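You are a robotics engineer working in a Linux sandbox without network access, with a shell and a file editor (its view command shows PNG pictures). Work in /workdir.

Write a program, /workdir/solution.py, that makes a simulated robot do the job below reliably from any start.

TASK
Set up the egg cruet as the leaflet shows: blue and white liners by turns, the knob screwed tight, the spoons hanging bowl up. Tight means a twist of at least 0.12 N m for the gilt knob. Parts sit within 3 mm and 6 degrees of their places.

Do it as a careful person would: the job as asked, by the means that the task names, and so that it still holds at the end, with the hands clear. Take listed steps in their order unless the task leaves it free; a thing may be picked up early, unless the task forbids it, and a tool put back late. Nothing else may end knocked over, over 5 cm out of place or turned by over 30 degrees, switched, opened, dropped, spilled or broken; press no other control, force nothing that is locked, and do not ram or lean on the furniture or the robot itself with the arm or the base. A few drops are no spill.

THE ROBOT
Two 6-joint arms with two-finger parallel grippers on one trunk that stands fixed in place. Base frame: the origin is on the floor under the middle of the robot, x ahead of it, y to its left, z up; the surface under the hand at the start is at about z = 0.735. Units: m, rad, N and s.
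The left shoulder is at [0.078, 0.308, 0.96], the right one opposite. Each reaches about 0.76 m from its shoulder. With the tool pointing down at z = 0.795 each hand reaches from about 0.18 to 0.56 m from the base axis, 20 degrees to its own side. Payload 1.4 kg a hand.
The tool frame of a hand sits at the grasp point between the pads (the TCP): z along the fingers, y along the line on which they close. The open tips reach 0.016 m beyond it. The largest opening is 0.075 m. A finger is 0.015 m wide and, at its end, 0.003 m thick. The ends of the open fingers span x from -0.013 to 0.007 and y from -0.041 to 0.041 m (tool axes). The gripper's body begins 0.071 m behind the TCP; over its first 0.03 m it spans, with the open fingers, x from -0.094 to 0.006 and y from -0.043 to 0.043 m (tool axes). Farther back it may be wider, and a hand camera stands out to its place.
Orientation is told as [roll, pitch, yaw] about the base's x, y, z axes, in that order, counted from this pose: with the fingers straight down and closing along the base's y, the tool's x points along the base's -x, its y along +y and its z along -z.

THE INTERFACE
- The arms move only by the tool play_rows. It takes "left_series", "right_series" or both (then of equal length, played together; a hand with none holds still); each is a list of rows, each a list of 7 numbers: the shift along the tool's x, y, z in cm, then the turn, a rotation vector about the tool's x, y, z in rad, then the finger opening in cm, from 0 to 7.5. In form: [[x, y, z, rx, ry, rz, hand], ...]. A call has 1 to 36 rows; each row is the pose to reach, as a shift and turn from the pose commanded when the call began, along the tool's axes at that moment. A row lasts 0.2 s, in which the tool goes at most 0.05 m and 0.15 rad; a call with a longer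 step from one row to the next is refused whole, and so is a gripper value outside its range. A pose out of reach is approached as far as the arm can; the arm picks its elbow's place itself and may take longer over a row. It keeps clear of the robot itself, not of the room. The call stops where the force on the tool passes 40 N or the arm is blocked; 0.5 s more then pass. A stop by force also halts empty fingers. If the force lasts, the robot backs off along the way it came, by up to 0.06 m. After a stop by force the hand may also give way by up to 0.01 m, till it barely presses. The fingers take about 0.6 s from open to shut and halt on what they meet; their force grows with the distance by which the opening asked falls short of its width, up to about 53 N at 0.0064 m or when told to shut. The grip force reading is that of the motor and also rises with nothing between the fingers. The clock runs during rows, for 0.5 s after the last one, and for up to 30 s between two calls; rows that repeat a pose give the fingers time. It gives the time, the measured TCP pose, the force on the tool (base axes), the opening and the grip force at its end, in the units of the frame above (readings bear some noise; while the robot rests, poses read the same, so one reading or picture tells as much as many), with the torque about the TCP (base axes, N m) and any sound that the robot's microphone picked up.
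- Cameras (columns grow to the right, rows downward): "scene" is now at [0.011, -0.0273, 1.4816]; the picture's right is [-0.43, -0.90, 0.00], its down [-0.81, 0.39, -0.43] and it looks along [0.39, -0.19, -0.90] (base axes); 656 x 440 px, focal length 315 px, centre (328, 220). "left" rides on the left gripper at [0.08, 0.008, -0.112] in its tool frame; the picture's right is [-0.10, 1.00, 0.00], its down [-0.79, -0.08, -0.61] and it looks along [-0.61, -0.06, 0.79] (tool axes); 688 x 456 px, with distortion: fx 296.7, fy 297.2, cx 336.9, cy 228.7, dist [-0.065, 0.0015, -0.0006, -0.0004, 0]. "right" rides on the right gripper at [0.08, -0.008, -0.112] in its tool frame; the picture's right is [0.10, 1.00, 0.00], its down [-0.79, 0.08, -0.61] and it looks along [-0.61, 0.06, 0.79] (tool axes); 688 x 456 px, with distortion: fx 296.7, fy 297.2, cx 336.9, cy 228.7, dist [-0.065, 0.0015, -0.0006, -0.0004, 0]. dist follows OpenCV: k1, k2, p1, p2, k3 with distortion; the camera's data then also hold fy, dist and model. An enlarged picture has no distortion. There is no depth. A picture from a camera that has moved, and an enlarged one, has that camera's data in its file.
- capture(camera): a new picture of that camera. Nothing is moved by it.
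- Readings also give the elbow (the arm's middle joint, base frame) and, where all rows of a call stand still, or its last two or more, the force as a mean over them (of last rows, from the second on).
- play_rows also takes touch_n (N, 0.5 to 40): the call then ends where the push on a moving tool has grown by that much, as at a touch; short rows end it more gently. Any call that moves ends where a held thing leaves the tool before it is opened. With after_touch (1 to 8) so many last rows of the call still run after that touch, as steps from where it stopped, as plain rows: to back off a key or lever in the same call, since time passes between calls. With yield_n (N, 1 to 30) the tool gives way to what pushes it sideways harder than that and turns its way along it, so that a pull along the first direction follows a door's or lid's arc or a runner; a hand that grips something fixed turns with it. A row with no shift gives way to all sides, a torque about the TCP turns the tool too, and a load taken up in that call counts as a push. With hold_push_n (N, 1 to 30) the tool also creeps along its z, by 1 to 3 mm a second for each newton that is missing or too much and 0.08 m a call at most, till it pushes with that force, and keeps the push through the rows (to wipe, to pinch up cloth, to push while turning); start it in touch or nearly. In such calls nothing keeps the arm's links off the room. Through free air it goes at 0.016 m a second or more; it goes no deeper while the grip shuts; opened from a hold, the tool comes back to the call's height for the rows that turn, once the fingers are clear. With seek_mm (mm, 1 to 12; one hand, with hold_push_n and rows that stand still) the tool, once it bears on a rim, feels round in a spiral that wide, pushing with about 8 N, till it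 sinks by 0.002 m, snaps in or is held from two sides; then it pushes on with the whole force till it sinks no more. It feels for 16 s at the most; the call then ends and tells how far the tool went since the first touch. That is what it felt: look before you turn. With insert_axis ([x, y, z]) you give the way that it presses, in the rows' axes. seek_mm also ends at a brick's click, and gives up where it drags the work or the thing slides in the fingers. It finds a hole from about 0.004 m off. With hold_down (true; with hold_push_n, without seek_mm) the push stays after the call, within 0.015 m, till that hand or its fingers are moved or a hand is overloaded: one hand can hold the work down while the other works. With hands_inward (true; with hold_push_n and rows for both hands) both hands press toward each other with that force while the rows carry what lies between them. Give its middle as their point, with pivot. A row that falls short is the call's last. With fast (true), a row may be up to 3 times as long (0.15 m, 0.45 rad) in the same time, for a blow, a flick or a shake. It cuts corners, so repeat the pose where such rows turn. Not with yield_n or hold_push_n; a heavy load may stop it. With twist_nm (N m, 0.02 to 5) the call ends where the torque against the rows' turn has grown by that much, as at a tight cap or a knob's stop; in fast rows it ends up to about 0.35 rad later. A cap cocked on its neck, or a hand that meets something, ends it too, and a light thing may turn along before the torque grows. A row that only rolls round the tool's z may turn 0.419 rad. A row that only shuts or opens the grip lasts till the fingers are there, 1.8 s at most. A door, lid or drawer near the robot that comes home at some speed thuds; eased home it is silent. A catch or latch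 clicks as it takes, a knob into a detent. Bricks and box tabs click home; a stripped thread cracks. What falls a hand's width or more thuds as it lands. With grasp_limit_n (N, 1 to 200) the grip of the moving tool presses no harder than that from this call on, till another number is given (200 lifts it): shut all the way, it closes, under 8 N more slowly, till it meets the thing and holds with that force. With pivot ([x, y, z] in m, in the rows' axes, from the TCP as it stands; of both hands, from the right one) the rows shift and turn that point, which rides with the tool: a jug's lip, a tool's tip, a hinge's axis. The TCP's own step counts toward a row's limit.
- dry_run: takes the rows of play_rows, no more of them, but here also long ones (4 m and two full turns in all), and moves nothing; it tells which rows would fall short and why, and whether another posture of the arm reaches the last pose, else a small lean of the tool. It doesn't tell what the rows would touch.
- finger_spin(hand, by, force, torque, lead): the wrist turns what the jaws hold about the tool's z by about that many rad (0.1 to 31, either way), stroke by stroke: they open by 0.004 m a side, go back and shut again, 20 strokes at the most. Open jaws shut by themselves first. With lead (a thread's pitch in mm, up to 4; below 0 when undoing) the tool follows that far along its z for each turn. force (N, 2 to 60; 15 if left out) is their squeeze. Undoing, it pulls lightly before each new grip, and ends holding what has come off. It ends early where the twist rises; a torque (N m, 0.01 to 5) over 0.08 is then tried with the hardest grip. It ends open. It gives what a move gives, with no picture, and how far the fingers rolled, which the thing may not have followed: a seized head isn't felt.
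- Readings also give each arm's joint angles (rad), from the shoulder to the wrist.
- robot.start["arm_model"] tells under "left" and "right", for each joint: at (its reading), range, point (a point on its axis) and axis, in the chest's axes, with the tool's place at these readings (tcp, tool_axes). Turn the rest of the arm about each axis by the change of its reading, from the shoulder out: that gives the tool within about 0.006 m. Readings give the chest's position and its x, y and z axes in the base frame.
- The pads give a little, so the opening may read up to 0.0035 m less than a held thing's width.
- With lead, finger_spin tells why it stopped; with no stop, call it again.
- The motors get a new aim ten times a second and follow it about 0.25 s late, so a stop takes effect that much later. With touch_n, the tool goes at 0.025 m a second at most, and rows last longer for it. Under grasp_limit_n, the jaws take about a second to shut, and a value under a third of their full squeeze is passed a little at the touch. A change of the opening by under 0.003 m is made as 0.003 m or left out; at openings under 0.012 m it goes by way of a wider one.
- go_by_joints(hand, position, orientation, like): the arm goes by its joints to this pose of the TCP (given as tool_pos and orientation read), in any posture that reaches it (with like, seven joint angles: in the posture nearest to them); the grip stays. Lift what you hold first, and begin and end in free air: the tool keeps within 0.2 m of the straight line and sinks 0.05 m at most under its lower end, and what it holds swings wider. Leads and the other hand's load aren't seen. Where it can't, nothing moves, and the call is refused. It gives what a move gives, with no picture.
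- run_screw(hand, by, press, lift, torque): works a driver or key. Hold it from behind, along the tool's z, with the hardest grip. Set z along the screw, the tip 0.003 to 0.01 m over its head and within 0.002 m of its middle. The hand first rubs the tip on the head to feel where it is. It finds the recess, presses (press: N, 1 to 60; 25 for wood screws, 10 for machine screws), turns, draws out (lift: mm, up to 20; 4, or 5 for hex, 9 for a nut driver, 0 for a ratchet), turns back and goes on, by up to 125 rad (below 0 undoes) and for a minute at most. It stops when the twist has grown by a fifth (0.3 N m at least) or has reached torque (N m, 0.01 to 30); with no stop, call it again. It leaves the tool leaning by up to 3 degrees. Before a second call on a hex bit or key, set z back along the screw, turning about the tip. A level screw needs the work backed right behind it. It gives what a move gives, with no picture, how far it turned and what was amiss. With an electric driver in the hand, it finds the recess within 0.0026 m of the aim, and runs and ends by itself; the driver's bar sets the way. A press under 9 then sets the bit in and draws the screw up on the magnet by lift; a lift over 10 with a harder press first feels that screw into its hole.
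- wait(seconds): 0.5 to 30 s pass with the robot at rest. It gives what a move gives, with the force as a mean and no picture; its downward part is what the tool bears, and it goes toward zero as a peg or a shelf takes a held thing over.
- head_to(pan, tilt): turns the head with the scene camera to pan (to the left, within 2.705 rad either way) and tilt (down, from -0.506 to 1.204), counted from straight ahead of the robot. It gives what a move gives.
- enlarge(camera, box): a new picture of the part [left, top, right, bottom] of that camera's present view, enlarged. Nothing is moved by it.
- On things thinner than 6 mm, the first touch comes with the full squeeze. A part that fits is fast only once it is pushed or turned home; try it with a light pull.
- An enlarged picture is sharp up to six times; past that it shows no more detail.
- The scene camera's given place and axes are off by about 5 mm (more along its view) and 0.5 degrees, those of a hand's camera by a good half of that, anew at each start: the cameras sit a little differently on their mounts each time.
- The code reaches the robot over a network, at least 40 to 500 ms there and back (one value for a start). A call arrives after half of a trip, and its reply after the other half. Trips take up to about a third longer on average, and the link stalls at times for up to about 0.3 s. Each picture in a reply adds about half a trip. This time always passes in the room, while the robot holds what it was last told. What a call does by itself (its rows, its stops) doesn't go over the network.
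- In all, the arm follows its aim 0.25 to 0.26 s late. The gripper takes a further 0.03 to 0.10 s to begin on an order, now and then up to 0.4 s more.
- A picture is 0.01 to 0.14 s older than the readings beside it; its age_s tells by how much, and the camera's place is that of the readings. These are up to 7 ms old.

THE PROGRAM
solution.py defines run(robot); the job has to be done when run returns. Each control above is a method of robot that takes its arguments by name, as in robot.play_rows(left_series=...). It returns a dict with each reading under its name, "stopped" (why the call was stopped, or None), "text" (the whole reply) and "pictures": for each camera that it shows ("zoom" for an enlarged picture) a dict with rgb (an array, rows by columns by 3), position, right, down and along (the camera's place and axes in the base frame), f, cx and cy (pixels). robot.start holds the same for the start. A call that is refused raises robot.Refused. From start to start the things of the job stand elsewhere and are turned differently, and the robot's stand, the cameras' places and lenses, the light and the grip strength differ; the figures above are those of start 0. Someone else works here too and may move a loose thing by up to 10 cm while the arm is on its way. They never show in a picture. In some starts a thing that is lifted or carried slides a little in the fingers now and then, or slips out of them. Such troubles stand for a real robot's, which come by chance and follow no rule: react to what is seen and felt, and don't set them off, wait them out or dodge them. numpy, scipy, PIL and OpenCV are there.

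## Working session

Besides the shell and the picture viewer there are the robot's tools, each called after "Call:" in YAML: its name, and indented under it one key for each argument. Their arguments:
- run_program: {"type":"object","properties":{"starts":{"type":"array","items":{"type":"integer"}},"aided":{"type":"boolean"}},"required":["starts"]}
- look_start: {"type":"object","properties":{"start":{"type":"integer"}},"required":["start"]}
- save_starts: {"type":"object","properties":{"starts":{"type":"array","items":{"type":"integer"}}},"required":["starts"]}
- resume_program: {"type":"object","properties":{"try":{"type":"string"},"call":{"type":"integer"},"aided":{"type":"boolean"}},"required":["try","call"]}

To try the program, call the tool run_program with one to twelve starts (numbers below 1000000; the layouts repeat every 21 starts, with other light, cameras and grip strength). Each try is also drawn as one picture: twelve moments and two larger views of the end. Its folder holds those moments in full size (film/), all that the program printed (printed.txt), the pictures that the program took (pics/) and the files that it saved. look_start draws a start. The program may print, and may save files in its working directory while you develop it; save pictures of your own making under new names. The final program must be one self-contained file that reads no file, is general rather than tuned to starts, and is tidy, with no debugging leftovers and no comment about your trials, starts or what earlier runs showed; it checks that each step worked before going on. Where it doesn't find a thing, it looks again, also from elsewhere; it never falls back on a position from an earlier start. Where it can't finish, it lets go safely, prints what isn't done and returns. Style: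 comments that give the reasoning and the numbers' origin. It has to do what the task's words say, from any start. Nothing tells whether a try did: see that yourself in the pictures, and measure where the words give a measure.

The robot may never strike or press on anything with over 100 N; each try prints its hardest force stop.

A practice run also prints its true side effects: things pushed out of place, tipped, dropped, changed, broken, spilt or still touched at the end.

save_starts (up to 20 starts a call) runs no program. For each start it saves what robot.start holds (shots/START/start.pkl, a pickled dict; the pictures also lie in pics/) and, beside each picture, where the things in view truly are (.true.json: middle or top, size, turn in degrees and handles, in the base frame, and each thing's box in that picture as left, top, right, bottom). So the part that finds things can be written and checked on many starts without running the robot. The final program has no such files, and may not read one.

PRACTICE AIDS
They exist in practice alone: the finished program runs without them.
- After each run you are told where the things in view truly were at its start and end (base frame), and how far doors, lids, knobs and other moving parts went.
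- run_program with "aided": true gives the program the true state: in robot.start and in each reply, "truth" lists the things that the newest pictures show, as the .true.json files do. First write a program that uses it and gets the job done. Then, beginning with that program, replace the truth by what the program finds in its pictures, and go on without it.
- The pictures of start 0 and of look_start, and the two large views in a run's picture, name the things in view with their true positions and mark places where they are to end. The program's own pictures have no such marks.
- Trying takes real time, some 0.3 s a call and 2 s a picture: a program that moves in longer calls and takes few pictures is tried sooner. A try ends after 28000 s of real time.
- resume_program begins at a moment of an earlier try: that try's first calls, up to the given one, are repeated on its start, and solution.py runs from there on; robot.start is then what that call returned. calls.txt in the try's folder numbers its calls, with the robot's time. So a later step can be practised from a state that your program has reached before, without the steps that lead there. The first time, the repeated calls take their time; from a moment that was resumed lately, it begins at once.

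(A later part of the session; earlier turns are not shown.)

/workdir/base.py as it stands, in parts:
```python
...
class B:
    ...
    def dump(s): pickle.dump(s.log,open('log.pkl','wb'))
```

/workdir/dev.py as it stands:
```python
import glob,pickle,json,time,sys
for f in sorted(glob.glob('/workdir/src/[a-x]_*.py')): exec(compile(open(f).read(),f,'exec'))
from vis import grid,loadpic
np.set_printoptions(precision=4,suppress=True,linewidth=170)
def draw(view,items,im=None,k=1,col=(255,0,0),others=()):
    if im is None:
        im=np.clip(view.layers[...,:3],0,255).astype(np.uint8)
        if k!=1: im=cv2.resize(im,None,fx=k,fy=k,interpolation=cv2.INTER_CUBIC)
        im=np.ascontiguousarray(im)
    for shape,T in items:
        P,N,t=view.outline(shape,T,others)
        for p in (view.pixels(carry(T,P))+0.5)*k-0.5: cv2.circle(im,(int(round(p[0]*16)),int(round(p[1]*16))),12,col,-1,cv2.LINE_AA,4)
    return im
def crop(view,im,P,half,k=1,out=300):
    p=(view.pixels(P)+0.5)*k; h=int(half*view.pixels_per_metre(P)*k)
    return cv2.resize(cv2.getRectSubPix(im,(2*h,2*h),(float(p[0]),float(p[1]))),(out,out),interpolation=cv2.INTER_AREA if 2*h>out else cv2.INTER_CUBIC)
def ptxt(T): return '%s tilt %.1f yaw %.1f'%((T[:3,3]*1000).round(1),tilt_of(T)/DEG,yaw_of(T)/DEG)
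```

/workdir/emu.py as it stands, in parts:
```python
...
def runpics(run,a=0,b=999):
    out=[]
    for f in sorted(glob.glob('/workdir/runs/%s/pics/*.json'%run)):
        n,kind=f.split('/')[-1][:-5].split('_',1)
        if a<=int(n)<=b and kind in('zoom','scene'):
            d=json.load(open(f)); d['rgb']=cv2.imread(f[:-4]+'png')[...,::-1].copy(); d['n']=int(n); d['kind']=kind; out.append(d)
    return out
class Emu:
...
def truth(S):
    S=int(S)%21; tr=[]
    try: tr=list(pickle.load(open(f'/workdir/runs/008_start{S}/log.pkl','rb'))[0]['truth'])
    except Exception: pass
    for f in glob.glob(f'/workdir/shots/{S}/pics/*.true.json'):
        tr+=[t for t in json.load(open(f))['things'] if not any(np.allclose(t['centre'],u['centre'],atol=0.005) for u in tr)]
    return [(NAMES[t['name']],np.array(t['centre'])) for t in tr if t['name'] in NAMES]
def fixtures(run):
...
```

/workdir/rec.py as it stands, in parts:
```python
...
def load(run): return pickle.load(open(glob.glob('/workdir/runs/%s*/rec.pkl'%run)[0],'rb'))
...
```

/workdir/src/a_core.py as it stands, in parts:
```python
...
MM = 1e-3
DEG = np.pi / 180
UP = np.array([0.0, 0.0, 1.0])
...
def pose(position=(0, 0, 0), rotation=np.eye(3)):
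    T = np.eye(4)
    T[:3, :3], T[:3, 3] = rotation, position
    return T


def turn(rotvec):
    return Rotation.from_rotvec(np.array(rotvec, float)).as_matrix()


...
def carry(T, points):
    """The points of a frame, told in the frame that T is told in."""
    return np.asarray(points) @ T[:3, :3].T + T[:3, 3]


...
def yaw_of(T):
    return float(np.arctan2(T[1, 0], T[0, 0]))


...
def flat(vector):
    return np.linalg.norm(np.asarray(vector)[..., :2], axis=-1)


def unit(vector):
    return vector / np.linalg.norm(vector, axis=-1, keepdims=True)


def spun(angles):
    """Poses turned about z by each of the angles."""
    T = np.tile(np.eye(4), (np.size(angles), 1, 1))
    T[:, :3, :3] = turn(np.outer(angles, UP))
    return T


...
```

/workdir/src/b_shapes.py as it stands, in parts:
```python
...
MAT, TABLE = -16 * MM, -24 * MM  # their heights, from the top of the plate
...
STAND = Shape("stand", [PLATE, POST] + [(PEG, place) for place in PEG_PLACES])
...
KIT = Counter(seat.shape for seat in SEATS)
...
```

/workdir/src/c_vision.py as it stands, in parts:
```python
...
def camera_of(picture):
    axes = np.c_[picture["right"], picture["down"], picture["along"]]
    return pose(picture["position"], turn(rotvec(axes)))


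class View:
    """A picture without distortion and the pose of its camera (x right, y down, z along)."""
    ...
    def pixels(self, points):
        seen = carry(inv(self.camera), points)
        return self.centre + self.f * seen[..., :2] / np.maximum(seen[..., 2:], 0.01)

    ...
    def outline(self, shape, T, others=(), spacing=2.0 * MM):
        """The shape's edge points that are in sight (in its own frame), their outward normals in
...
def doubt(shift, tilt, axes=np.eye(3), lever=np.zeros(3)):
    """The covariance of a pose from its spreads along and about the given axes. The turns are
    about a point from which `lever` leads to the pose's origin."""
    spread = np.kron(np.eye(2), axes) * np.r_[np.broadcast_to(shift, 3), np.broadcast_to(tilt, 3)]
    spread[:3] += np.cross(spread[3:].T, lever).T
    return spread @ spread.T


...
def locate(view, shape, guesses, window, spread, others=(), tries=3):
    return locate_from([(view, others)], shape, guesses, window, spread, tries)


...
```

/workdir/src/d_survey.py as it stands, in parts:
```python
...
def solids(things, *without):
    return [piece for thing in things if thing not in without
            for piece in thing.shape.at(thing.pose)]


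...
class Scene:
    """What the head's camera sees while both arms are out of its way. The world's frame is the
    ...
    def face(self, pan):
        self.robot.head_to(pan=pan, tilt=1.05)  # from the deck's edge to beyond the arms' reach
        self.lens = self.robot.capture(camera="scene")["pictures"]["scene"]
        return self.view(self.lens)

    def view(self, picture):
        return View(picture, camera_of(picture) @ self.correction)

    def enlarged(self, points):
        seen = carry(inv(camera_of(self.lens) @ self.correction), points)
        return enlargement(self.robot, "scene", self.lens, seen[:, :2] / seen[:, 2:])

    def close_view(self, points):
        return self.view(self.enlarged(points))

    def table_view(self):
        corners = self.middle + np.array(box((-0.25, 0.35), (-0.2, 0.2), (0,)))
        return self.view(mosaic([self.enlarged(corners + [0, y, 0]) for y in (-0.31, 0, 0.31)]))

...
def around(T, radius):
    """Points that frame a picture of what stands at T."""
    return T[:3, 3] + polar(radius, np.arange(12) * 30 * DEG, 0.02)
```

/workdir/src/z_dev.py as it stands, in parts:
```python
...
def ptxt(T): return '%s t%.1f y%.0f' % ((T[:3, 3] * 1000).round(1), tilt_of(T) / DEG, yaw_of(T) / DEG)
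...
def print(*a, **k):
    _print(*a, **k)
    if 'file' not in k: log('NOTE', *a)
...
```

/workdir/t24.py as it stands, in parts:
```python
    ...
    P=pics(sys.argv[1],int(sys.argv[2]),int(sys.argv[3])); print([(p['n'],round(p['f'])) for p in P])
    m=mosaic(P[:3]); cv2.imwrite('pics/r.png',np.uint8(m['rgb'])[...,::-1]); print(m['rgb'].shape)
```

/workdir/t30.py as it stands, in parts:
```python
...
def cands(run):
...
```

```bash
cd /workdir; cat > t31.py <<'E'
from emu import *
R=pickle.load(open('/tmp/cands.pkl','rb'))
def tensor(v,sig):
    L=v.layers[...,:3]; dx,dy=(cv2.Sobel(L,-1,*o,scale=0.25) for o in((1,0),(0,1)))
    J=np.dstack([(dx*dx-dy*dy).mean(2),2*(dx*dy).mean(2),(dx*dx+dy*dy).mean(2)])
    J=cv2.GaussianBlur(J,(0,0),sig); br=cv2.blur(L[...,1],(9,9))
    return J,br
def agree(v,shape,T,others,sig,floor,clip=-1):
    P,N,_=v.outline(shape,T,others)
    if len(P)<8: return 0
    key=('J',sig)
    if key not in v.maps: v.maps[key]=tensor(v,sig)
    J,br=v.maps[key]; px=np.round(v.pixels(carry(T,P))).astype(int); j=J[px[:,1],px[:,0]]; b=br[px[:,1],px[:,0]]
    a=2*np.arctan2(N[:,1],N[:,0]); c=(j[:,0]*np.cos(a)+j[:,1]*np.sin(a))/(j[:,2]+(floor*(b+20))**2)
    return np.maximum(c,clip).sum()/max(len(c),30)
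SH={s.name:s for s in KIT}
VAR=[(1.5,0.03,-1),(2.5,0.03,-1),(4,0.03,-1),(2.5,0.015,-1),(2.5,0.06,-1)]
def work(run):
    sc=fixtures(run); hiding=solids(sc.things); out=[]
    for r in R:
        if r['run']==run:
            pic=sc.enlarged(around(pose(r['place']),0.07)); v=sc.view(pic)
            out.append(dict(r,alt=[agree(v,SH[r['shape']],r['pose'],hiding,*x) for x in VAR]))
    return out
if __name__=='__main__':
    from multiprocessing import Pool
    cv2.setNumThreads(1)
    Q=sum(Pool(2).map(work,sorted({r['run'] for r in R}),1),[]); pickle.dump(Q,open('/tmp/cands2.pkl','wb'))
    for name in ('cup','white liner','blue liner','ring'):
        print(name,'ranks',sorted(r['rank'] for r in Q if r['shape']==name and r['label']=='true')[-14:])
        for lab,fal in (('true',False),('other',False),('false',False),('false',True)):
            q=[r for r in Q if r['shape']==name and r['label']==lab and r['fallen']==fal and r['free'] and (r['score']>0 or lab=='true')]
            if not q: continue
            A=np.sort(np.array([[r['score']]+r['alt'] for r in q]),0); A=A[:3] if lab=='true' else A[::-1][:3]
            print('  %5s %d n=%3d'%(lab,fal,len(q)),' | '.join(' '.join('%.2f'%x for x in col) for col in A.T))
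E
export OMP_NUM_THREADS=1 OPENBLAS_NUM_THREADS=1; time python t31.py
```

```text
cup ranks [99, 99, 99, 99, 99, 99, 99, 99, 99, 99, 99, 99, 99, 99]
   true 0 n=126 0.33 0.35 0.36 | 0.13 0.24 0.24 | 0.14 0.24 0.25 | 0.13 0.26 0.26 | 0.14 0.25 0.26 | 0.12 0.21 0.22
  other 0 n= 68 0.84 0.60 0.59 | 0.85 0.84 0.83 | 0.89 0.88 0.86 | 0.89 0.88 0.87 | 0.91 0.89 0.88 | 0.83 0.83 0.81
  false 0 n= 41 0.52 0.49 0.49 | 0.37 0.36 0.35 | 0.39 0.37 0.36 | 0.42 0.40 0.36 | 0.39 0.38 0.37 | 0.36 0.35 0.34
  false 1 n= 59 0.82 0.82 0.81 | 0.80 0.78 0.72 | 0.79 0.77 0.71 | 0.76 0.74 0.70 | 0.79 0.77 0.71 | 0.75 0.74 0.69
white liner ranks [2, 2, 99, 99, 99, 99, 99, 99, 99, 99, 99, 99, 99, 99]
   true 0 n= 53 0.46 0.46 0.48 | 0.76 0.77 0.79 | 0.78 0.79 0.80 | 0.80 0.80 0.81 | 0.80 0.82 0.82 | 0.73 0.74 0.74
  other 0 n=117 0.96 0.94 0.94 | 0.95 0.94 0.94 | 0.93 0.92 0.92 | 0.90 0.89 0.88 | 0.94 0.93 0.93 | 0.90 0.89 0.88
  false 0 n=  1 0.37 | 0.27 | 0.24 | 0.22 | 0.24 | 0.24
  false 1 n=  8 0.77 0.76 0.75 | 0.70 0.67 0.62 | 0.71 0.69 0.63 | 0.70 0.70 0.63 | 0.73 0.71 0.64 | 0.67 0.64 0.61
blue liner ranks [99, 99, 99, 99, 99, 99, 99, 99, 99, 99, 99, 99, 99, 99]
   true 0 n= 53 0.42 0.43 0.43 | 0.65 0.68 0.69 | 0.66 0.70 0.71 | 0.65 0.71 0.71 | 0.66 0.71 0.72 | 0.62 0.65 0.67
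  other 0 n= 14 0.92 0.89 0.88 | 0.89 0.88 0.87 | 0.87 0.86 0.85 | 0.84 0.82 0.81 | 0.89 0.87 0.86 | 0.81 0.81 0.80
  false 1 n=  8 0.45 0.40 0.38 | 0.55 0.51 0.42 | 0.60 0.50 0.43 | 0.64 0.50 0.42 | 0.61 0.52 0.44 | 0.56 0.46 0.40
ring ranks [0, 0, 0, 0, 0, 0, 0, 0, 99, 99, 99, 99, 99, 99]
   true 0 n= 21 0.50 0.52 0.54 | 0.53 0.57 0.59 | 0.53 0.54 0.57 | 0.50 0.50 0.52 | 0.55 0.55 0.58 | 0.49 0.51 0.54
  other 0 n= 16 0.74 0.55 0.35 | 0.85 0.73 0.20 | 0.79 0.70 0.22 | 0.71 0.64 0.23 | 0.80 0.71 0.22 | 0.77 0.67 0.20
  false 0 n= 49 0.33 0.33 0.30 | 0.31 0.24 0.23 | 0.32 0.23 0.23 | 0.34 0.22 0.22 | 0.33 0.25 0.25 | 0.30 0.21 0.21
  false 1 n= 41 0.47 0.38 0.38 | 0.61 0.56 0.56 | 0.66 0.59 0.58 | 0.67 0.60 0.57 | 0.68 0.63 0.61 | 0.60 0.51 0.50
real	1m52.993s
user	3m31.717s
sys	0m0.789s
```

```bash
cd /workdir; python - <<'E'
from emu import *
Q=pickle.load(open('/tmp/cands2.pkl','rb')); SH={s.name:s for s in KIT}
OFF={}
for run in sorted({r['run'] for r in Q}):
    tr=truth(run.split('start')[1]); q=[r for r in Q if r['run']==run and not r['fallen'] and r['score']>0.75 and r['shape']!='knob' and r['rank']<99]
    A=[];B=[]
    for r in q:
        m=carry(r['pose'],SH[r['shape']].middle); d=[(flat(m-c),c) for sh,c in tr if sh.name==r['shape']]
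        if d and min(d,key=lambda x:x[0])[0]<0.025: c=min(d,key=lambda x:x[0])[1]; A.append(np.r_[c[:2],1]);B.append((m-c)[:2])
    A=np.array(A);B=np.array(B); off=np.median(B,0); OFF[run]=off
    print(run,len(tr),len(A),(off*1000).round(1),(np.abs(B-off).max(0)*1000).round(1))
pickle.dump(OFF,open('/tmp/off.pkl','wb'))
E
```

```text
008_start0 13 10 [-0.7  1.2] [2. 3.]
008_start1 13 9 [11.6  2.5] [3.5 3.2]
008_start11 13 10 [1.1 7.3] [2.9 2.3]
008_start12 13 11 [4.2 8.4] [3.9 2.2]
008_start14 13 12 [ 4.7 -2.2] [3.5 3.4]
008_start16 13 11 [10.1  1.4] [2.8 2.7]
008_start17 13 13 [-6.2 -7.7] [2.6 2.4]
008_start19 13 12 [ 9.1 -6.5] [2.7 1.7]
008_start2 13 11 [ 1.3 -1.3] [3.5 3.5]
008_start3 13 11 [ 3.5 -3. ] [2.5 1.7]
008_start5 13 11 [7.4 7.2] [4.4 2.9]
008_start7 13 12 [-3.  -1.1] [3.4 3. ]
025_start0 13 11 [-0.1  1.3] [1.9 3.6]
025_start1 13 10 [12.7  2.2] [3.2 2.4]
025_start2 13 12 [ 2.2 -1.6] [2.7 2.5]
025_start5 13 12 [7.6 7.1] [4.5 2.8]
```

```bash
cd /workdir; cat > t32.py <<'E'
from emu import *
SH={s.name:s for s in KIT}; OFF=pickle.load(open('/tmp/off.pkl','rb'))
def relabel(Q):
    Q=[r for r in Q if r['rank']<99]; TR={run:[(sh,c+np.r_[OFF[run],0]) for sh,c in truth(run.split('start')[1])] for run in OFF}
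    for r in Q:
        m=carry(r['pose'],SH[r['shape']].middle); dist,k=min((flat(m-c),k) for k,(sh,c) in enumerate(TR[r['run']])); sh=TR[r['run']][k][0]
        r['label']='true' if dist<0.007 and sh.name==r['shape'] and not r['fallen'] else 'other' if dist<0.03 else 'false'; r['k']=k; r['dist']=dist
    return Q,TR
if __name__=='__main__':
    Q,TR=relabel(pickle.load(open('/tmp/cands2.pkl','rb')))
    for run,tr in TR.items():
        for k,(sh,c) in enumerate(tr):
            q=[r for r in Q if r['run']==run and r['k']==k and r['label']=='true']
            if not q: print('MISS',run,sh.name,c,[(r['rank'],round(r['score'],2),round(r['dist']*1000)) for r in Q if r['run']==run and r['k']==k and r['shape']==sh.name and not r['fallen'] and r['dist']<0.03])
    for name in ('cup','white liner','blue liner','ring'):
        print(name,'ranks',sorted(r['rank'] for r in Q if r['shape']==name and r['label']=='true')[-14:])
        for lab,fal in (('true',False),('other',False),('false',False),('false',True)):
            q=[r for r in Q if r['shape']==name and r['label']==lab and r['fallen']==fal and r['free'] and (r['score']>0 or lab=='true')]
            if not q: continue
            A=np.sort(np.array([[r['score']]+r['alt'] for r in q]),0); A=A[:3] if lab=='true' else A[::-1][:3]
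            print('  %5s %d n=%3d'%(lab,fal,len(q)),' | '.join(' '.join('%.2f'%x for x in col) for col in A.T))
    def show(q):
        ims=[]; S={}
        for r in q:
            sc=S.setdefault(r['run'],None) or fixtures(r['run']); S[r['run']]=sc
            v=sc.close_view(around(pose(r['place']),0.07)); sh=SH[r['shape']]; im=draw(v,[(sh,r['pose'])],others=solids(sc.things))
            im=crop(v,im,carry(r['pose'],sh.middle),0.045,out=200); cv2.putText(im,'%s %.2f %.2f'%(r['run'][1:3]+r['run'][9:],r['score'],r['alt'][1]),(2,14),0,0.5,(255,255,0),1); ims.append(im)
        return np.hstack(ims)
    a=sorted([r for r in Q if r['label']=='false' and r['free'] and r['shape'] in('cup','white liner')],key=lambda r:-r['alt'][1])[:14]
    b=sorted([r for r in Q if r['label']=='true' and r['shape']=='cup'],key=lambda r:r['score'])[:7]
    cv2.imwrite('pics/r.png',np.vstack([show(a[:7]),show(a[7:]),show(b)])[...,::-1])
E
python t32.py
```

```text
MISS 008_start1 cup [0.6146 0.1205 0.764 ] []
MISS 025_start1 cup [0.6157 0.1202 0.764 ] []
cup ranks [8, 8, 8, 8, 8, 8, 8, 8, 8, 9, 11, 11, 14, 14]
   true 0 n= 97 0.42 0.43 0.46 | 0.25 0.33 0.40 | 0.24 0.35 0.39 | 0.26 0.36 0.37 | 0.25 0.35 0.40 | 0.22 0.33 0.36
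  other 0 n= 82 0.60 0.59 0.58 | 0.85 0.84 0.83 | 0.89 0.88 0.86 | 0.89 0.88 0.87 | 0.91 0.89 0.88 | 0.83 0.83 0.81
  false 0 n= 42 0.52 0.49 0.49 | 0.37 0.36 0.35 | 0.39 0.37 0.36 | 0.42 0.40 0.36 | 0.39 0.38 0.37 | 0.36 0.35 0.34
  false 1 n= 59 0.82 0.82 0.81 | 0.80 0.78 0.72 | 0.79 0.77 0.71 | 0.76 0.74 0.70 | 0.79 0.77 0.71 | 0.75 0.74 0.69
white liner ranks [2, 2, 2, 2, 2, 2, 2, 2, 2, 2, 2, 2, 2, 2]
   true 0 n= 48 0.89 0.91 0.91 | 0.87 0.89 0.89 | 0.85 0.87 0.87 | 0.83 0.84 0.84 | 0.87 0.88 0.88 | 0.82 0.83 0.83
  other 0 n=107 0.66 0.65 0.65 | 0.84 0.83 0.83 | 0.86 0.85 0.83 | 0.85 0.84 0.84 | 0.87 0.87 0.85 | 0.82 0.79 0.79
  false 0 n=  2 0.37 0.29 | 0.27 0.18 | 0.24 0.17 | 0.22 0.14 | 0.24 0.17 | 0.24 0.16
  false 1 n=  9 0.77 0.76 0.75 | 0.70 0.68 0.67 | 0.71 0.69 0.68 | 0.70 0.70 0.68 | 0.73 0.71 0.69 | 0.67 0.66 0.64
blue liner ranks [2, 2, 2, 2, 2, 2, 2, 2, 2, 2, 2, 2, 2, 4]
   true 0 n= 49 0.50 0.78 0.80 | 0.64 0.76 0.77 | 0.68 0.75 0.75 | 0.72 0.72 0.73 | 0.70 0.76 0.76 | 0.64 0.70 0.70
  other 0 n=  4 0.41 0.28 0.28 | 0.29 0.28 0.19 | 0.32 0.27 0.18 | 0.38 0.24 0.19 | 0.34 0.26 0.18 | 0.29 0.26 0.18
  false 1 n=  1 0.38 | 0.55 | 0.58 | 0.61 | 0.59 | 0.56
ring ranks [0, 0, 0, 0, 0, 0, 0, 0, 0, 0, 0, 0, 0, 0]
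   true 0 n= 16 0.50 0.54 0.63 | 0.53 0.59 0.60 | 0.53 0.57 0.60 | 0.50 0.52 0.54 | 0.55 0.58 0.61 | 0.49 0.54 0.55
  other 0 n= 10 0.35 0.33 0.30 | 0.20 0.18 0.17 | 0.22 0.21 0.18 | 0.23 0.21 0.18 | 0.22 0.22 0.17 | 0.20 0.19 0.18
  false 0 n= 53 0.33 0.33 0.30 | 0.31 0.24 0.23 | 0.32 0.23 0.23 | 0.34 0.22 0.22 | 0.33 0.25 0.25 | 0.30 0.21 0.21
  false 1 n= 45 0.47 0.38 0.38 | 0.61 0.56 0.56 | 0.66 0.59 0.58 | 0.67 0.60 0.57 | 0.68 0.63 0.61 | 0.60 0.51 0.50
```

View /workdir/pics/r.png

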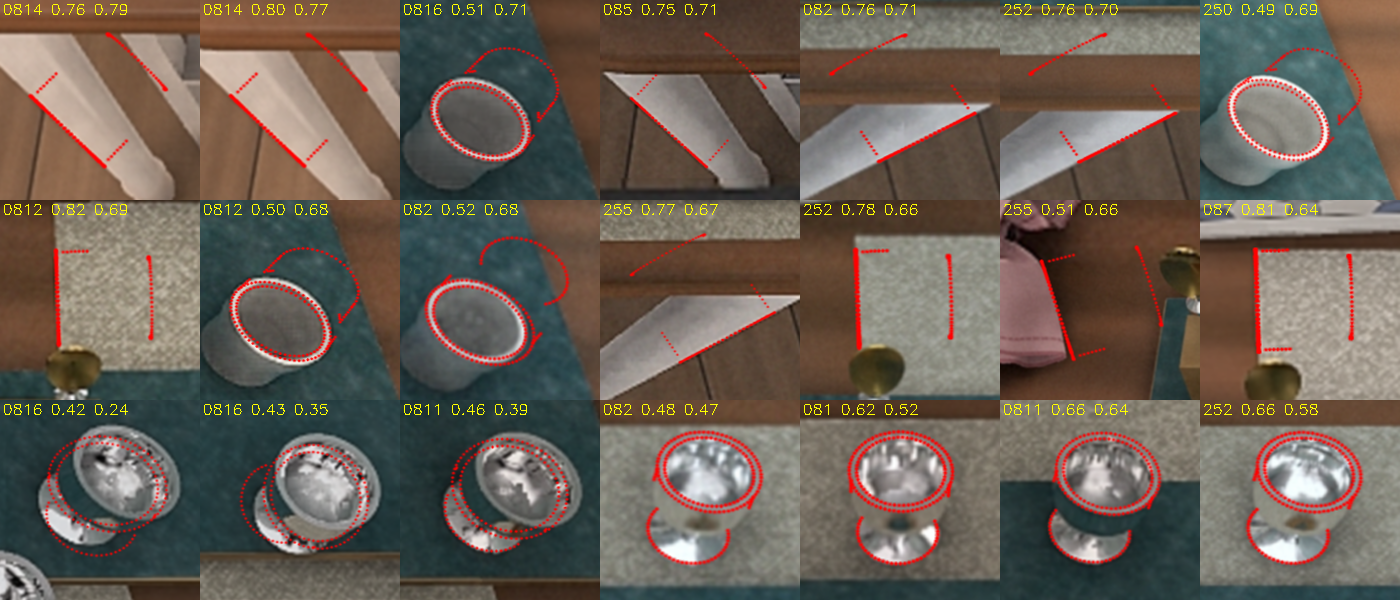

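```bash
cd /workdir; cat > t33.py <<'E'
from t32 import *
from t31 import tensor
import scipy.linalg
def clar(v,shape,T,others,sig,floor,mode):
    P,N,_=v.outline(shape,T,others)
    if len(P)<8: return 0
    key=('J',sig)
    if key not in v.maps: v.maps[key]=tensor(v,sig)
    J,br=v.maps[key]; px=np.round(v.pixels(carry(T,P))).astype(int); j=J[px[:,1],px[:,0]]; b=br[px[:,1],px[:,0]]
    a=2*np.arctan2(N[:,1],N[:,0]); c=(j[:,0]*np.cos(a)+j[:,1]*np.sin(a))/(j[:,2]+(floor*(b+20))**2)
    if mode==0: return scipy.linalg.eigvalsh((N.T*c)@N,N.T@N+2*np.eye(2))[0]
    w=np.cos(a[:,None]/2-np.arange(8)*np.pi/8)**mode
    return (c@w/(w.sum(0)+2)).min()
VAR=[(1.5,0.03,0),(2.5,0.03,0),(2.5,0.03,8),(2.5,0.06,0),(2.5,0.015,0)]
Q,TR=relabel(pickle.load(open('/tmp/cands.pkl','rb')))
def work(run):
    sc=fixtures(run); hiding=solids(sc.things); out=[]
    for r in Q:
        if r['run']==run and r['shape']!='knob' and (r['score']>0.3):
            pic=sc.enlarged(around(pose(r['place']),0.07)); v=sc.view(pic)
            out.append(dict(r,alt=[clar(v,SH[r['shape']],r['pose'],hiding,*x) for x in VAR]))
    return out
if __name__=='__main__':
    from multiprocessing import Pool
    cv2.setNumThreads(1)
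    Q=sum(Pool(2).map(work,sorted({r['run'] for r in Q}),1),[]); pickle.dump(Q,open('/tmp/cands3.pkl','wb'))
    best={}
    for r in Q:
        if r['label']=='true': best[r['run'],r['k']]=max(best.get((r['run'],r['k']),0),r['score'])
    for name in ('cup','white liner','blue liner','ring'):
        print(name)
        for lab,fal in (('true',False),('other',False),('other',True),('false',False),('false',True)):
            q=[r for r in Q if r['shape']==name and r['label']==lab and r['fallen']==fal and r['free'] and (lab!='true' or r['score']==best[r['run'],r['k']])]
            if not q: continue
            A=np.sort(np.array([[r['score']]+r['alt'] for r in q]),0); A=A[:3] if lab=='true' else A[::-1][:3]
            print('  %5s %d n=%3d'%(lab,fal,len(q)),' | '.join(' '.join('%.2f'%x for x in col) for col in A.T))
    sc=fixtures('025_start1'); v=sc.close_view(around(pose([0.615,0.12,0.74]),0.07)); t=sc.table_view()
    cv2.imwrite('pics/r.png',np.vstack([cv2.resize(draw(v,[]),(984,660))[150:500],cv2.resize(draw(t,[]),None,fx=984/t.size[0],fy=984/t.size[0])[:,:984]])[...,::-1]); print(t.size)
E
export OMP_NUM_THREADS=1 OPENBLAS_NUM_THREADS=1; time python t33.py
```

```text
cup
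   true 0 n= 94 0.48 0.62 0.66 | 0.43 0.51 0.55 | 0.40 0.48 0.49 | 0.36 0.44 0.45 | 0.31 0.40 0.45 | 0.44 0.50 0.51
  other 0 n= 80 0.60 0.59 0.58 | 0.81 0.81 0.80 | 0.86 0.85 0.83 | 0.84 0.84 0.82 | 0.81 0.81 0.78 | 0.87 0.87 0.85
  other 1 n= 96 0.70 0.67 0.65 | 0.68 0.66 0.60 | 0.67 0.64 0.60 | 0.56 0.56 0.55 | 0.65 0.63 0.59 | 0.67 0.65 0.62
  false 0 n= 22 0.52 0.49 0.49 | 0.24 0.20 0.20 | 0.25 0.21 0.21 | 0.20 0.17 0.15 | 0.24 0.20 0.19 | 0.25 0.22 0.21
  false 1 n= 59 0.82 0.82 0.81 | 0.52 0.52 0.51 | 0.58 0.51 0.51 | 0.51 0.48 0.44 | 0.56 0.50 0.50 | 0.59 0.52 0.51
white liner
   true 0 n= 48 0.89 0.91 0.91 | 0.85 0.85 0.85 | 0.83 0.83 0.83 | 0.78 0.79 0.80 | 0.79 0.79 0.79 | 0.83 0.84 0.84
  other 0 n=106 0.66 0.65 0.65 | 0.80 0.77 0.75 | 0.82 0.78 0.78 | 0.79 0.75 0.73 | 0.76 0.74 0.74 | 0.83 0.80 0.79
  other 1 n=101 0.71 0.64 0.64 | 0.71 0.71 0.70 | 0.73 0.71 0.68 | 0.64 0.63 0.62 | 0.69 0.69 0.66 | 0.74 0.71 0.69
  false 0 n=  1 0.37 | 0.05 | 0.02 | -0.06 | 0.04 | 0.02
  false 1 n=  9 0.77 0.76 0.75 | 0.60 0.57 0.55 | 0.60 0.57 0.57 | 0.51 0.47 0.46 | 0.58 0.56 0.54 | 0.61 0.57 0.57
blue liner
   true 0 n= 48 0.78 0.80 0.80 | 0.69 0.69 0.71 | 0.67 0.67 0.68 | 0.60 0.62 0.62 | 0.62 0.62 0.63 | 0.68 0.69 0.70
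  other 0 n=  1 0.41 | 0.16 | 0.13 | 0.09 | 0.16 | 0.11
  other 1 n= 70 0.64 0.59 0.58 | 0.74 0.66 0.64 | 0.72 0.66 0.64 | 0.70 0.62 0.62 | 0.67 0.61 0.61 | 0.75 0.68 0.66
  false 1 n=  1 0.38 | 0.48 | 0.48 | 0.40 | 0.48 | 0.48
ring
   true 0 n= 16 0.50 0.54 0.63 | 0.49 0.55 0.56 | 0.49 0.50 0.54 | 0.45 0.47 0.50 | 0.44 0.47 0.48 | 0.50 0.51 0.55
  other 0 n=  3 0.35 0.33 0.30 | 0.12 0.08 0.04 | 0.10 0.07 0.04 | 0.10 0.01 -0.02 | 0.08 0.07 0.05 | 0.13 0.07 0.04
  other 1 n= 17 0.81 0.78 0.78 | 0.94 0.94 0.92 | 0.94 0.94 0.92 | 0.92 0.92 0.90 | 0.92 0.92 0.90 | 0.95 0.94 0.93
  false 0 n=  2 0.33 0.33 | 0.19 0.12 | 0.20 0.09 | 0.11 0.02 | 0.19 0.09 | 0.20 0.09
  false 1 n= 20 0.47 0.38 0.38 | 0.48 0.41 0.40 | 0.52 0.43 0.41 | 0.37 0.32 0.31 | 0.47 0.36 0.35 | 0.55 0.47 0.44
[1246  443]
real	1m19.234s
user	2m29.633s
sys	0m0.830s
```

View /workdir/pics/r.png

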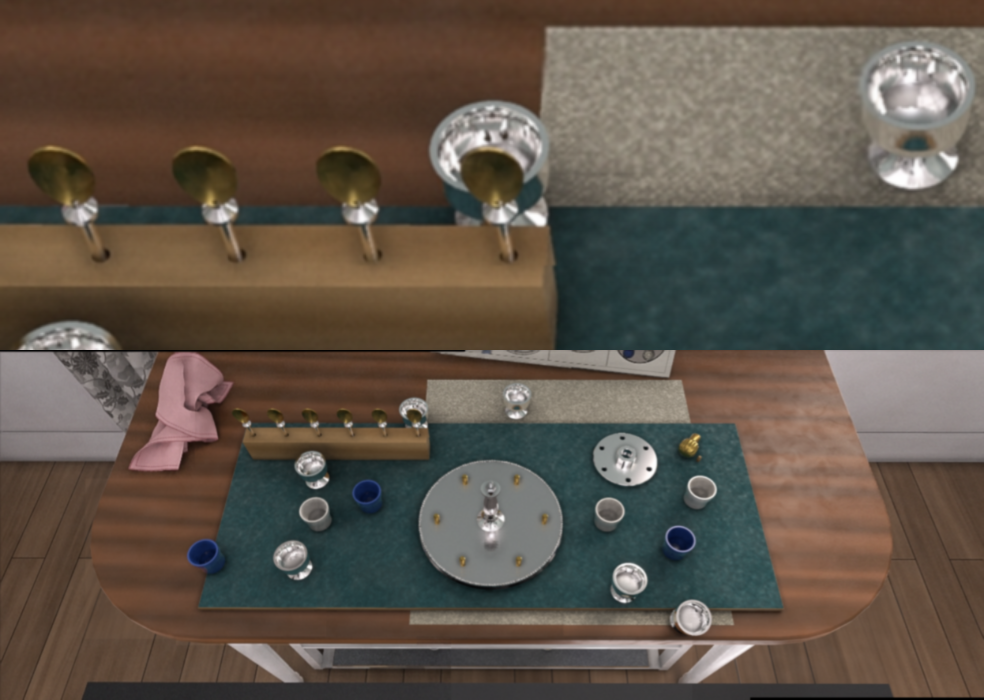

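```bash
cd /workdir; head -20 runs/025_start1/log.txt; cat > t34.py <<'E'
from emu import *
P=runpics('025_start1',1,57); print([(p['n'],p['kind']) for p in P][:24])
ims=[]
for p in [p for p in P if p['kind']=='scene']:
    view=View(p,camera_of(p)); middle=np.array([0.42, 0, 0.735 - TABLE + MAT])
    guesses = pose(middle - MAT * UP) @ spun(np.arange(-30, 30, 6) * DEG); loose = doubt(0.02, [0.02, 0.02, 0.1])
    m=locate(view, STAND, guesses, (0.2, 0.36, 0), loose, tries=5); print(p['n'],ptxt(m.pose),m.score)
    z=[q for q in P if q['n']==p['n']+1][0]; v=View(z,camera_of(z))
    s=locate(v, STAND, m.pose @ spun(np.arange(-30, 30, 4) * DEG), (0.012, 0.012, 0), loose); print('   ',ptxt(s.pose),s.score)
    ims.append(cv2.resize(draw(v,[(STAND,s.pose)]),(328,220),interpolation=cv2.INTER_AREA))
cv2.imwrite('pics/r.png',np.vstack([np.hstack((ims+[ims[0]*0]*8)[i:i+4]) for i in (0,4)])[...,::-1])
E
python t34.py
```

```text
[  1     4]   travel r err [-2.1 -0.   0.4] [-0.2  0.1 -0.1] F [1.4, -0.9, 0.3] w 75.0 
[  2     6]   travel l err [-0.1  0.4  0.9] [ 0.2 -0.2  0. ] F [0.5, 0.6, 1.4] w 75.0 
[ 11    16] NOTE Trying again: the stand is nowhere to be seen.
[ 20    26] NOTE Trying again: the stand is nowhere to be seen.
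[ 52    84]   stand [431.3  -1.1 750.9] t0.0 y-0
[ 52    84] SURVEY missing {'cup': 1} new cup[ 284.5 -261.   734.5] t14.1 y180; knob[ 585.2 -328.6  745.3] t90.4 y-33; cup[393.2  49.9 773.3] t93.1 y-68
[ 57    94]   stand [431.3  -1.1 750.9] t0.0 y-0
[ 57    94] SURVEY missing {} new cup[ 166.3 -102.3  755.7] t85.5 y1
[ 58    96]   travel l err [-0.2  0.3 -0.2] [-0.  -0.2 -0. ] F [3.2, -3.1, 1.9] w 75.0 
[ 59    99]   #60 stand 0.91 [ 1.4 -5.4 15.8] [-1.  -2.2  3.2]
[ 60   100]   travel l err [ 0.4 -0.3 -0.3] [ 0.2 -0.   0.1] F [1.7, -0.2, 0.5] w 75.0 
[ 61   102]   #61 stand 0.76 [-4.  -2.6  1.4] [-0.2  0.5  0.7]
[ 62   103]   travel l err [ 0.7 -0.2  0.2] [-0.1  0.  -0.1] F [1.3, -0.5, 0.6] w 75.0 
[ 63   105]   #62 stand 0.85 [-5.3  0.7 -3.5] [ 0.1  0.4 -0.1]
[ 64   107]   travel l err [-0.4  0.1 -0. ] [-0.1 -0.1 -0. ] F [1.6, -2.2, 1.7] w 75.0 
[ 65   108]   #63 stand 0.89 [-0.6  0.7  0.4] [0.1 0.2 0. ]
[ 65   109] CAL left [-0.9  0.3  1.1 -0.5 -2.2 -4.1] [12.5  0.9 -2.6] [ 4.3  1.4 -0.3]
[ 66   112]   travel l err [-0.8  0.3  1.1] [ 0.5 -0.  -0.2] F [1.8, 1.1, 2.0] w 75.0 
[ 70   115]   stand [431.3  -1.1 750.9] t0.0 y-0
[ 70   115] SURVEY missing {} new 
[(6, 'scene'), (7, 'zoom'), (9, 'scene'), (10, 'zoom'), (12, 'scene'), (13, 'zoom'), (15, 'scene'), (16, 'zoom'), (18, 'scene'), (19, 'zoom'), (21, 'scene'), (22, 'zoom'), (24, 'scene'), (25, 'zoom'), (26, 'zoom'), (27, 'zoom'), (28, 'zoom'), (29, 'zoom'), (30, 'zoom'), (31, 'zoom'), (33, 'zoom'), (34, 'zoom'), (35, 'zoom'), (36, 'zoom')]
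6 [423.3  -1.2 766. ] tilt 0.2 yaw 0.2 0.7152584578760275
    [426.8  -1.  753.2] tilt 2.8 yaw -0.1 0.653792377326783
9 [423.    2.5 764.7] tilt 0.6 yaw -0.7 0.7376848812346711
    [425.4   2.7 753.7] tilt 2.8 yaw -0.1 0.6065650311697018
12 [423.1  -5.5 765.6] tilt 0.2 yaw 0.4 0.7342442149832265
    [426.3  -4.8 753.5] tilt 2.5 yaw -0.2 0.6209156333170226
15 [424.2  -1.4 763.9] tilt 0.2 yaw 0.1 0.7228922870564637
    [430.1  -0.9 752.7] tilt 0.6 yaw -0.3 0.6422085554679967
18 [423.    2.4 764.6] tilt 0.1 yaw -0.4 0.7162845587339903
    [425.3   2.5 753.6] tilt 2.8 yaw -0.2 0.664976032789003
21 [424.2  -5.3 763.6] tilt 0.2 yaw -0.2 0.7262122961427958
    [426.3  -4.7 753.3] tilt 2.6 yaw -0.1 0.6229222943690675
24 [424.7  -1.3 762.9] tilt 0.2 yaw 0.5 0.6790597825374055
    [431.3  -1.1 750.9] tilt 0.2 yaw -0.1 0.8682276367458815
```

View /workdir/pics/r.png

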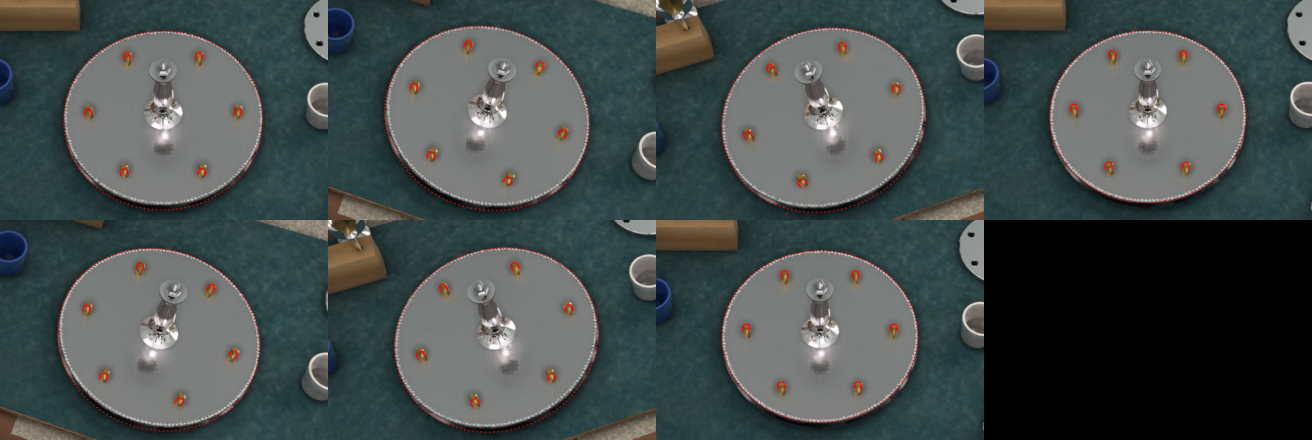

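```bash
cd /workdir; cat > t34.py <<'E'
from emu import *
def work(run):
    P=runpics(run,1,34 if run!='025_start1' else 57); out=[]
    for p in [p for p in P if p['kind']=='scene']:
        z=[q for q in P if q['n']==p['n']+1 and q['kind']=='zoom']
        if not z: continue
        view=View(p,camera_of(p)); middle=np.array([0.42, 0, 0.735 - TABLE + MAT]); t0=time.time()
        guesses = pose(middle - MAT * UP) @ spun(np.arange(-30, 30, 6) * DEG); loose = doubt(0.02, [0.02, 0.02, 0.1])
        m=locate(view, STAND, guesses, (0.2, 0.36, 0), loose, tries=5); v=View(z[0],camera_of(z[0]))
        if v.f<700: v=Scene(Emu(run,34)); v.face(0); v=v.close_view(around(m.pose,0.12))
        a=locate(v, STAND, m.pose @ spun(np.arange(-30, 30, 4) * DEG), (0.012, 0.012, 0), loose); t1=time.time()
        ray=unit(m.pose[:3,3]-view.camera[:3,3])
        g=[pose(m.pose[:3,3]+d*ray,turn(y*UP)) for d in np.arange(-24,25,6)*MM for y in yaw_of(m.pose)+np.arange(-30,30,3)*DEG]
        b=locate(v, STAND, g, (0.006, 0.006, 0), loose,tries=6)
        out.append('%s z %.0f | %s %.2f | %s %.2f  %.1fs'%(run,m.pose[2,3]*1000,ptxt(a.pose),a.score,ptxt(b.pose),b.score,time.time()-t1))
    return out
from multiprocessing import Pool
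cv2.setNumThreads(1)
for o in Pool(2).imap(work,[d.split('/')[-1] for a in ('008','025') for d in sorted(glob.glob('/workdir/runs/%s*'%a))]): print('\n'.join(o))
E
export OMP_NUM_THREADS=1 OPENBLAS_NUM_THREADS=1; time python t34.py
```

```text
008_start0 z 762 | [ 368.5 -201.8  758.1] tilt 0.1 yaw -0.0 0.80 | [ 368.5 -201.8  758.3] tilt 0.1 yaw -0.0 0.80  1.2s
008_start1 z 765 | [431.   -1.3 751.3] tilt 0.3 yaw -0.2 0.70 | [430.8  -1.3 751.4] tilt 0.3 yaw -0.2 0.71  1.3s
008_start11 z 767 | [419.8 -95.4 759. ] tilt 0.5 yaw 0.3 0.74 | [419.8 -95.3 759. ] tilt 0.4 yaw 0.3 0.74  1.2s
008_start12 z 767 | [ 324.1 -143.9  763. ] tilt 0.3 yaw 0.5 0.77 | [ 324.3 -144.   762.8] tilt 0.3 yaw 0.4 0.80  1.3s
008_start14 z 766 | [ 473.9 -105.9  754.7] tilt 0.2 yaw -0.2 0.84 | [ 473.9 -105.9  754.7] tilt 0.2 yaw -0.2 0.83  1.2s
008_start16 z 760 | [ 429.9 -151.7  753.6] tilt 0.6 yaw 0.2 0.81 | [ 430.  -151.7  753.5] tilt 0.6 yaw 0.2 0.81  1.3s
008_start17 z 766 | [364.  -10.7 755.6] tilt 0.5 yaw -0.0 0.80 | [363.9 -10.7 755.7] tilt 0.5 yaw -0.0 0.79  1.2s
008_start19 z 771 | [428.4  -9.2 762.4] tilt 0.6 yaw 0.1 0.81 | [428.4  -9.2 762.4] tilt 0.6 yaw 0.1 0.82  1.2s
008_start2 z 766 | [ 420.7 -154.5  755.7] tilt 0.2 yaw 0.1 0.79 | [ 420.7 -154.5  755.7] tilt 0.2 yaw 0.1 0.80  1.2s
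008_start3 z 773 | [373.  -55.9 761.1] tilt 0.3 yaw 0.1 0.80 | [373.  -55.9 761. ] tilt 0.3 yaw 0.1 0.80  1.2s
008_start5 z 754 | [ 426.2 -146.2  748. ] tilt 0.1 yaw 0.6 0.81 | [ 426.1 -146.2  748.1] tilt 0.1 yaw 0.6 0.81  1.2s
008_start7 z 757 | [ 416.4 -154.3  748.9] tilt 0.4 yaw -0.2 0.76 | [ 416.5 -154.3  748.9] tilt 0.4 yaw -0.2 0.77  1.3s
025_start0 z 762 | [ 368.2 -201.6  758.8] tilt 0.2 yaw -0.1 0.89 | [ 368.2 -201.6  758.8] tilt 0.2 yaw -0.1 0.89  1.2s
025_start1 z 766 | [426.8  -1.  753.2] tilt 2.8 yaw -0.1 0.65 | [431.6  -1.1 750.7] tilt 0.3 yaw -0.1 0.85  1.2s
025_start1 z 765 | [425.4   2.7 753.7] tilt 2.8 yaw -0.1 0.61 | [430.    2.3 751.3] tilt 0.3 yaw -0.1 0.87  1.3s
025_start1 z 766 | [426.3  -4.8 753.5] tilt 2.5 yaw -0.2 0.62 | [431.6  -4.6 750.1] tilt 0.3 yaw -0.1 0.87  1.3s
025_start1 z 764 | [430.1  -0.9 752.7] tilt 0.6 yaw -0.3 0.64 | [431.1  -1.2 751.1] tilt 0.2 yaw -0.1 0.89  1.2s
025_start1 z 765 | [425.3   2.5 753.6] tilt 2.8 yaw -0.2 0.66 | [429.7   2.2 751.6] tilt 0.3 yaw -0.1 0.88  1.2s
025_start1 z 764 | [426.3  -4.7 753.3] tilt 2.6 yaw -0.1 0.62 | [431.4  -4.6 750.3] tilt 0.3 yaw -0.1 0.83  1.2s
025_start1 z 763 | [431.3  -1.1 750.9] tilt 0.2 yaw -0.1 0.87 | [431.2  -1.2 751. ] tilt 0.2 yaw -0.1 0.89  1.1s
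025_start2 z 767 | [ 420.7 -154.4  755.7] tilt 0.2 yaw 0.2 0.92 | [ 420.7 -154.4  755.7] tilt 0.2 yaw 0.2 0.92  1.3s
025_start5 z 754 | [ 425.5 -146.   749.1] tilt 0.3 yaw 0.4 0.88 | [ 425.5 -146.   749.1] tilt 0.3 yaw 0.5 0.88  1.2s
real	0m25.593s
user	0m42.897s
sys	0m0.845s
```

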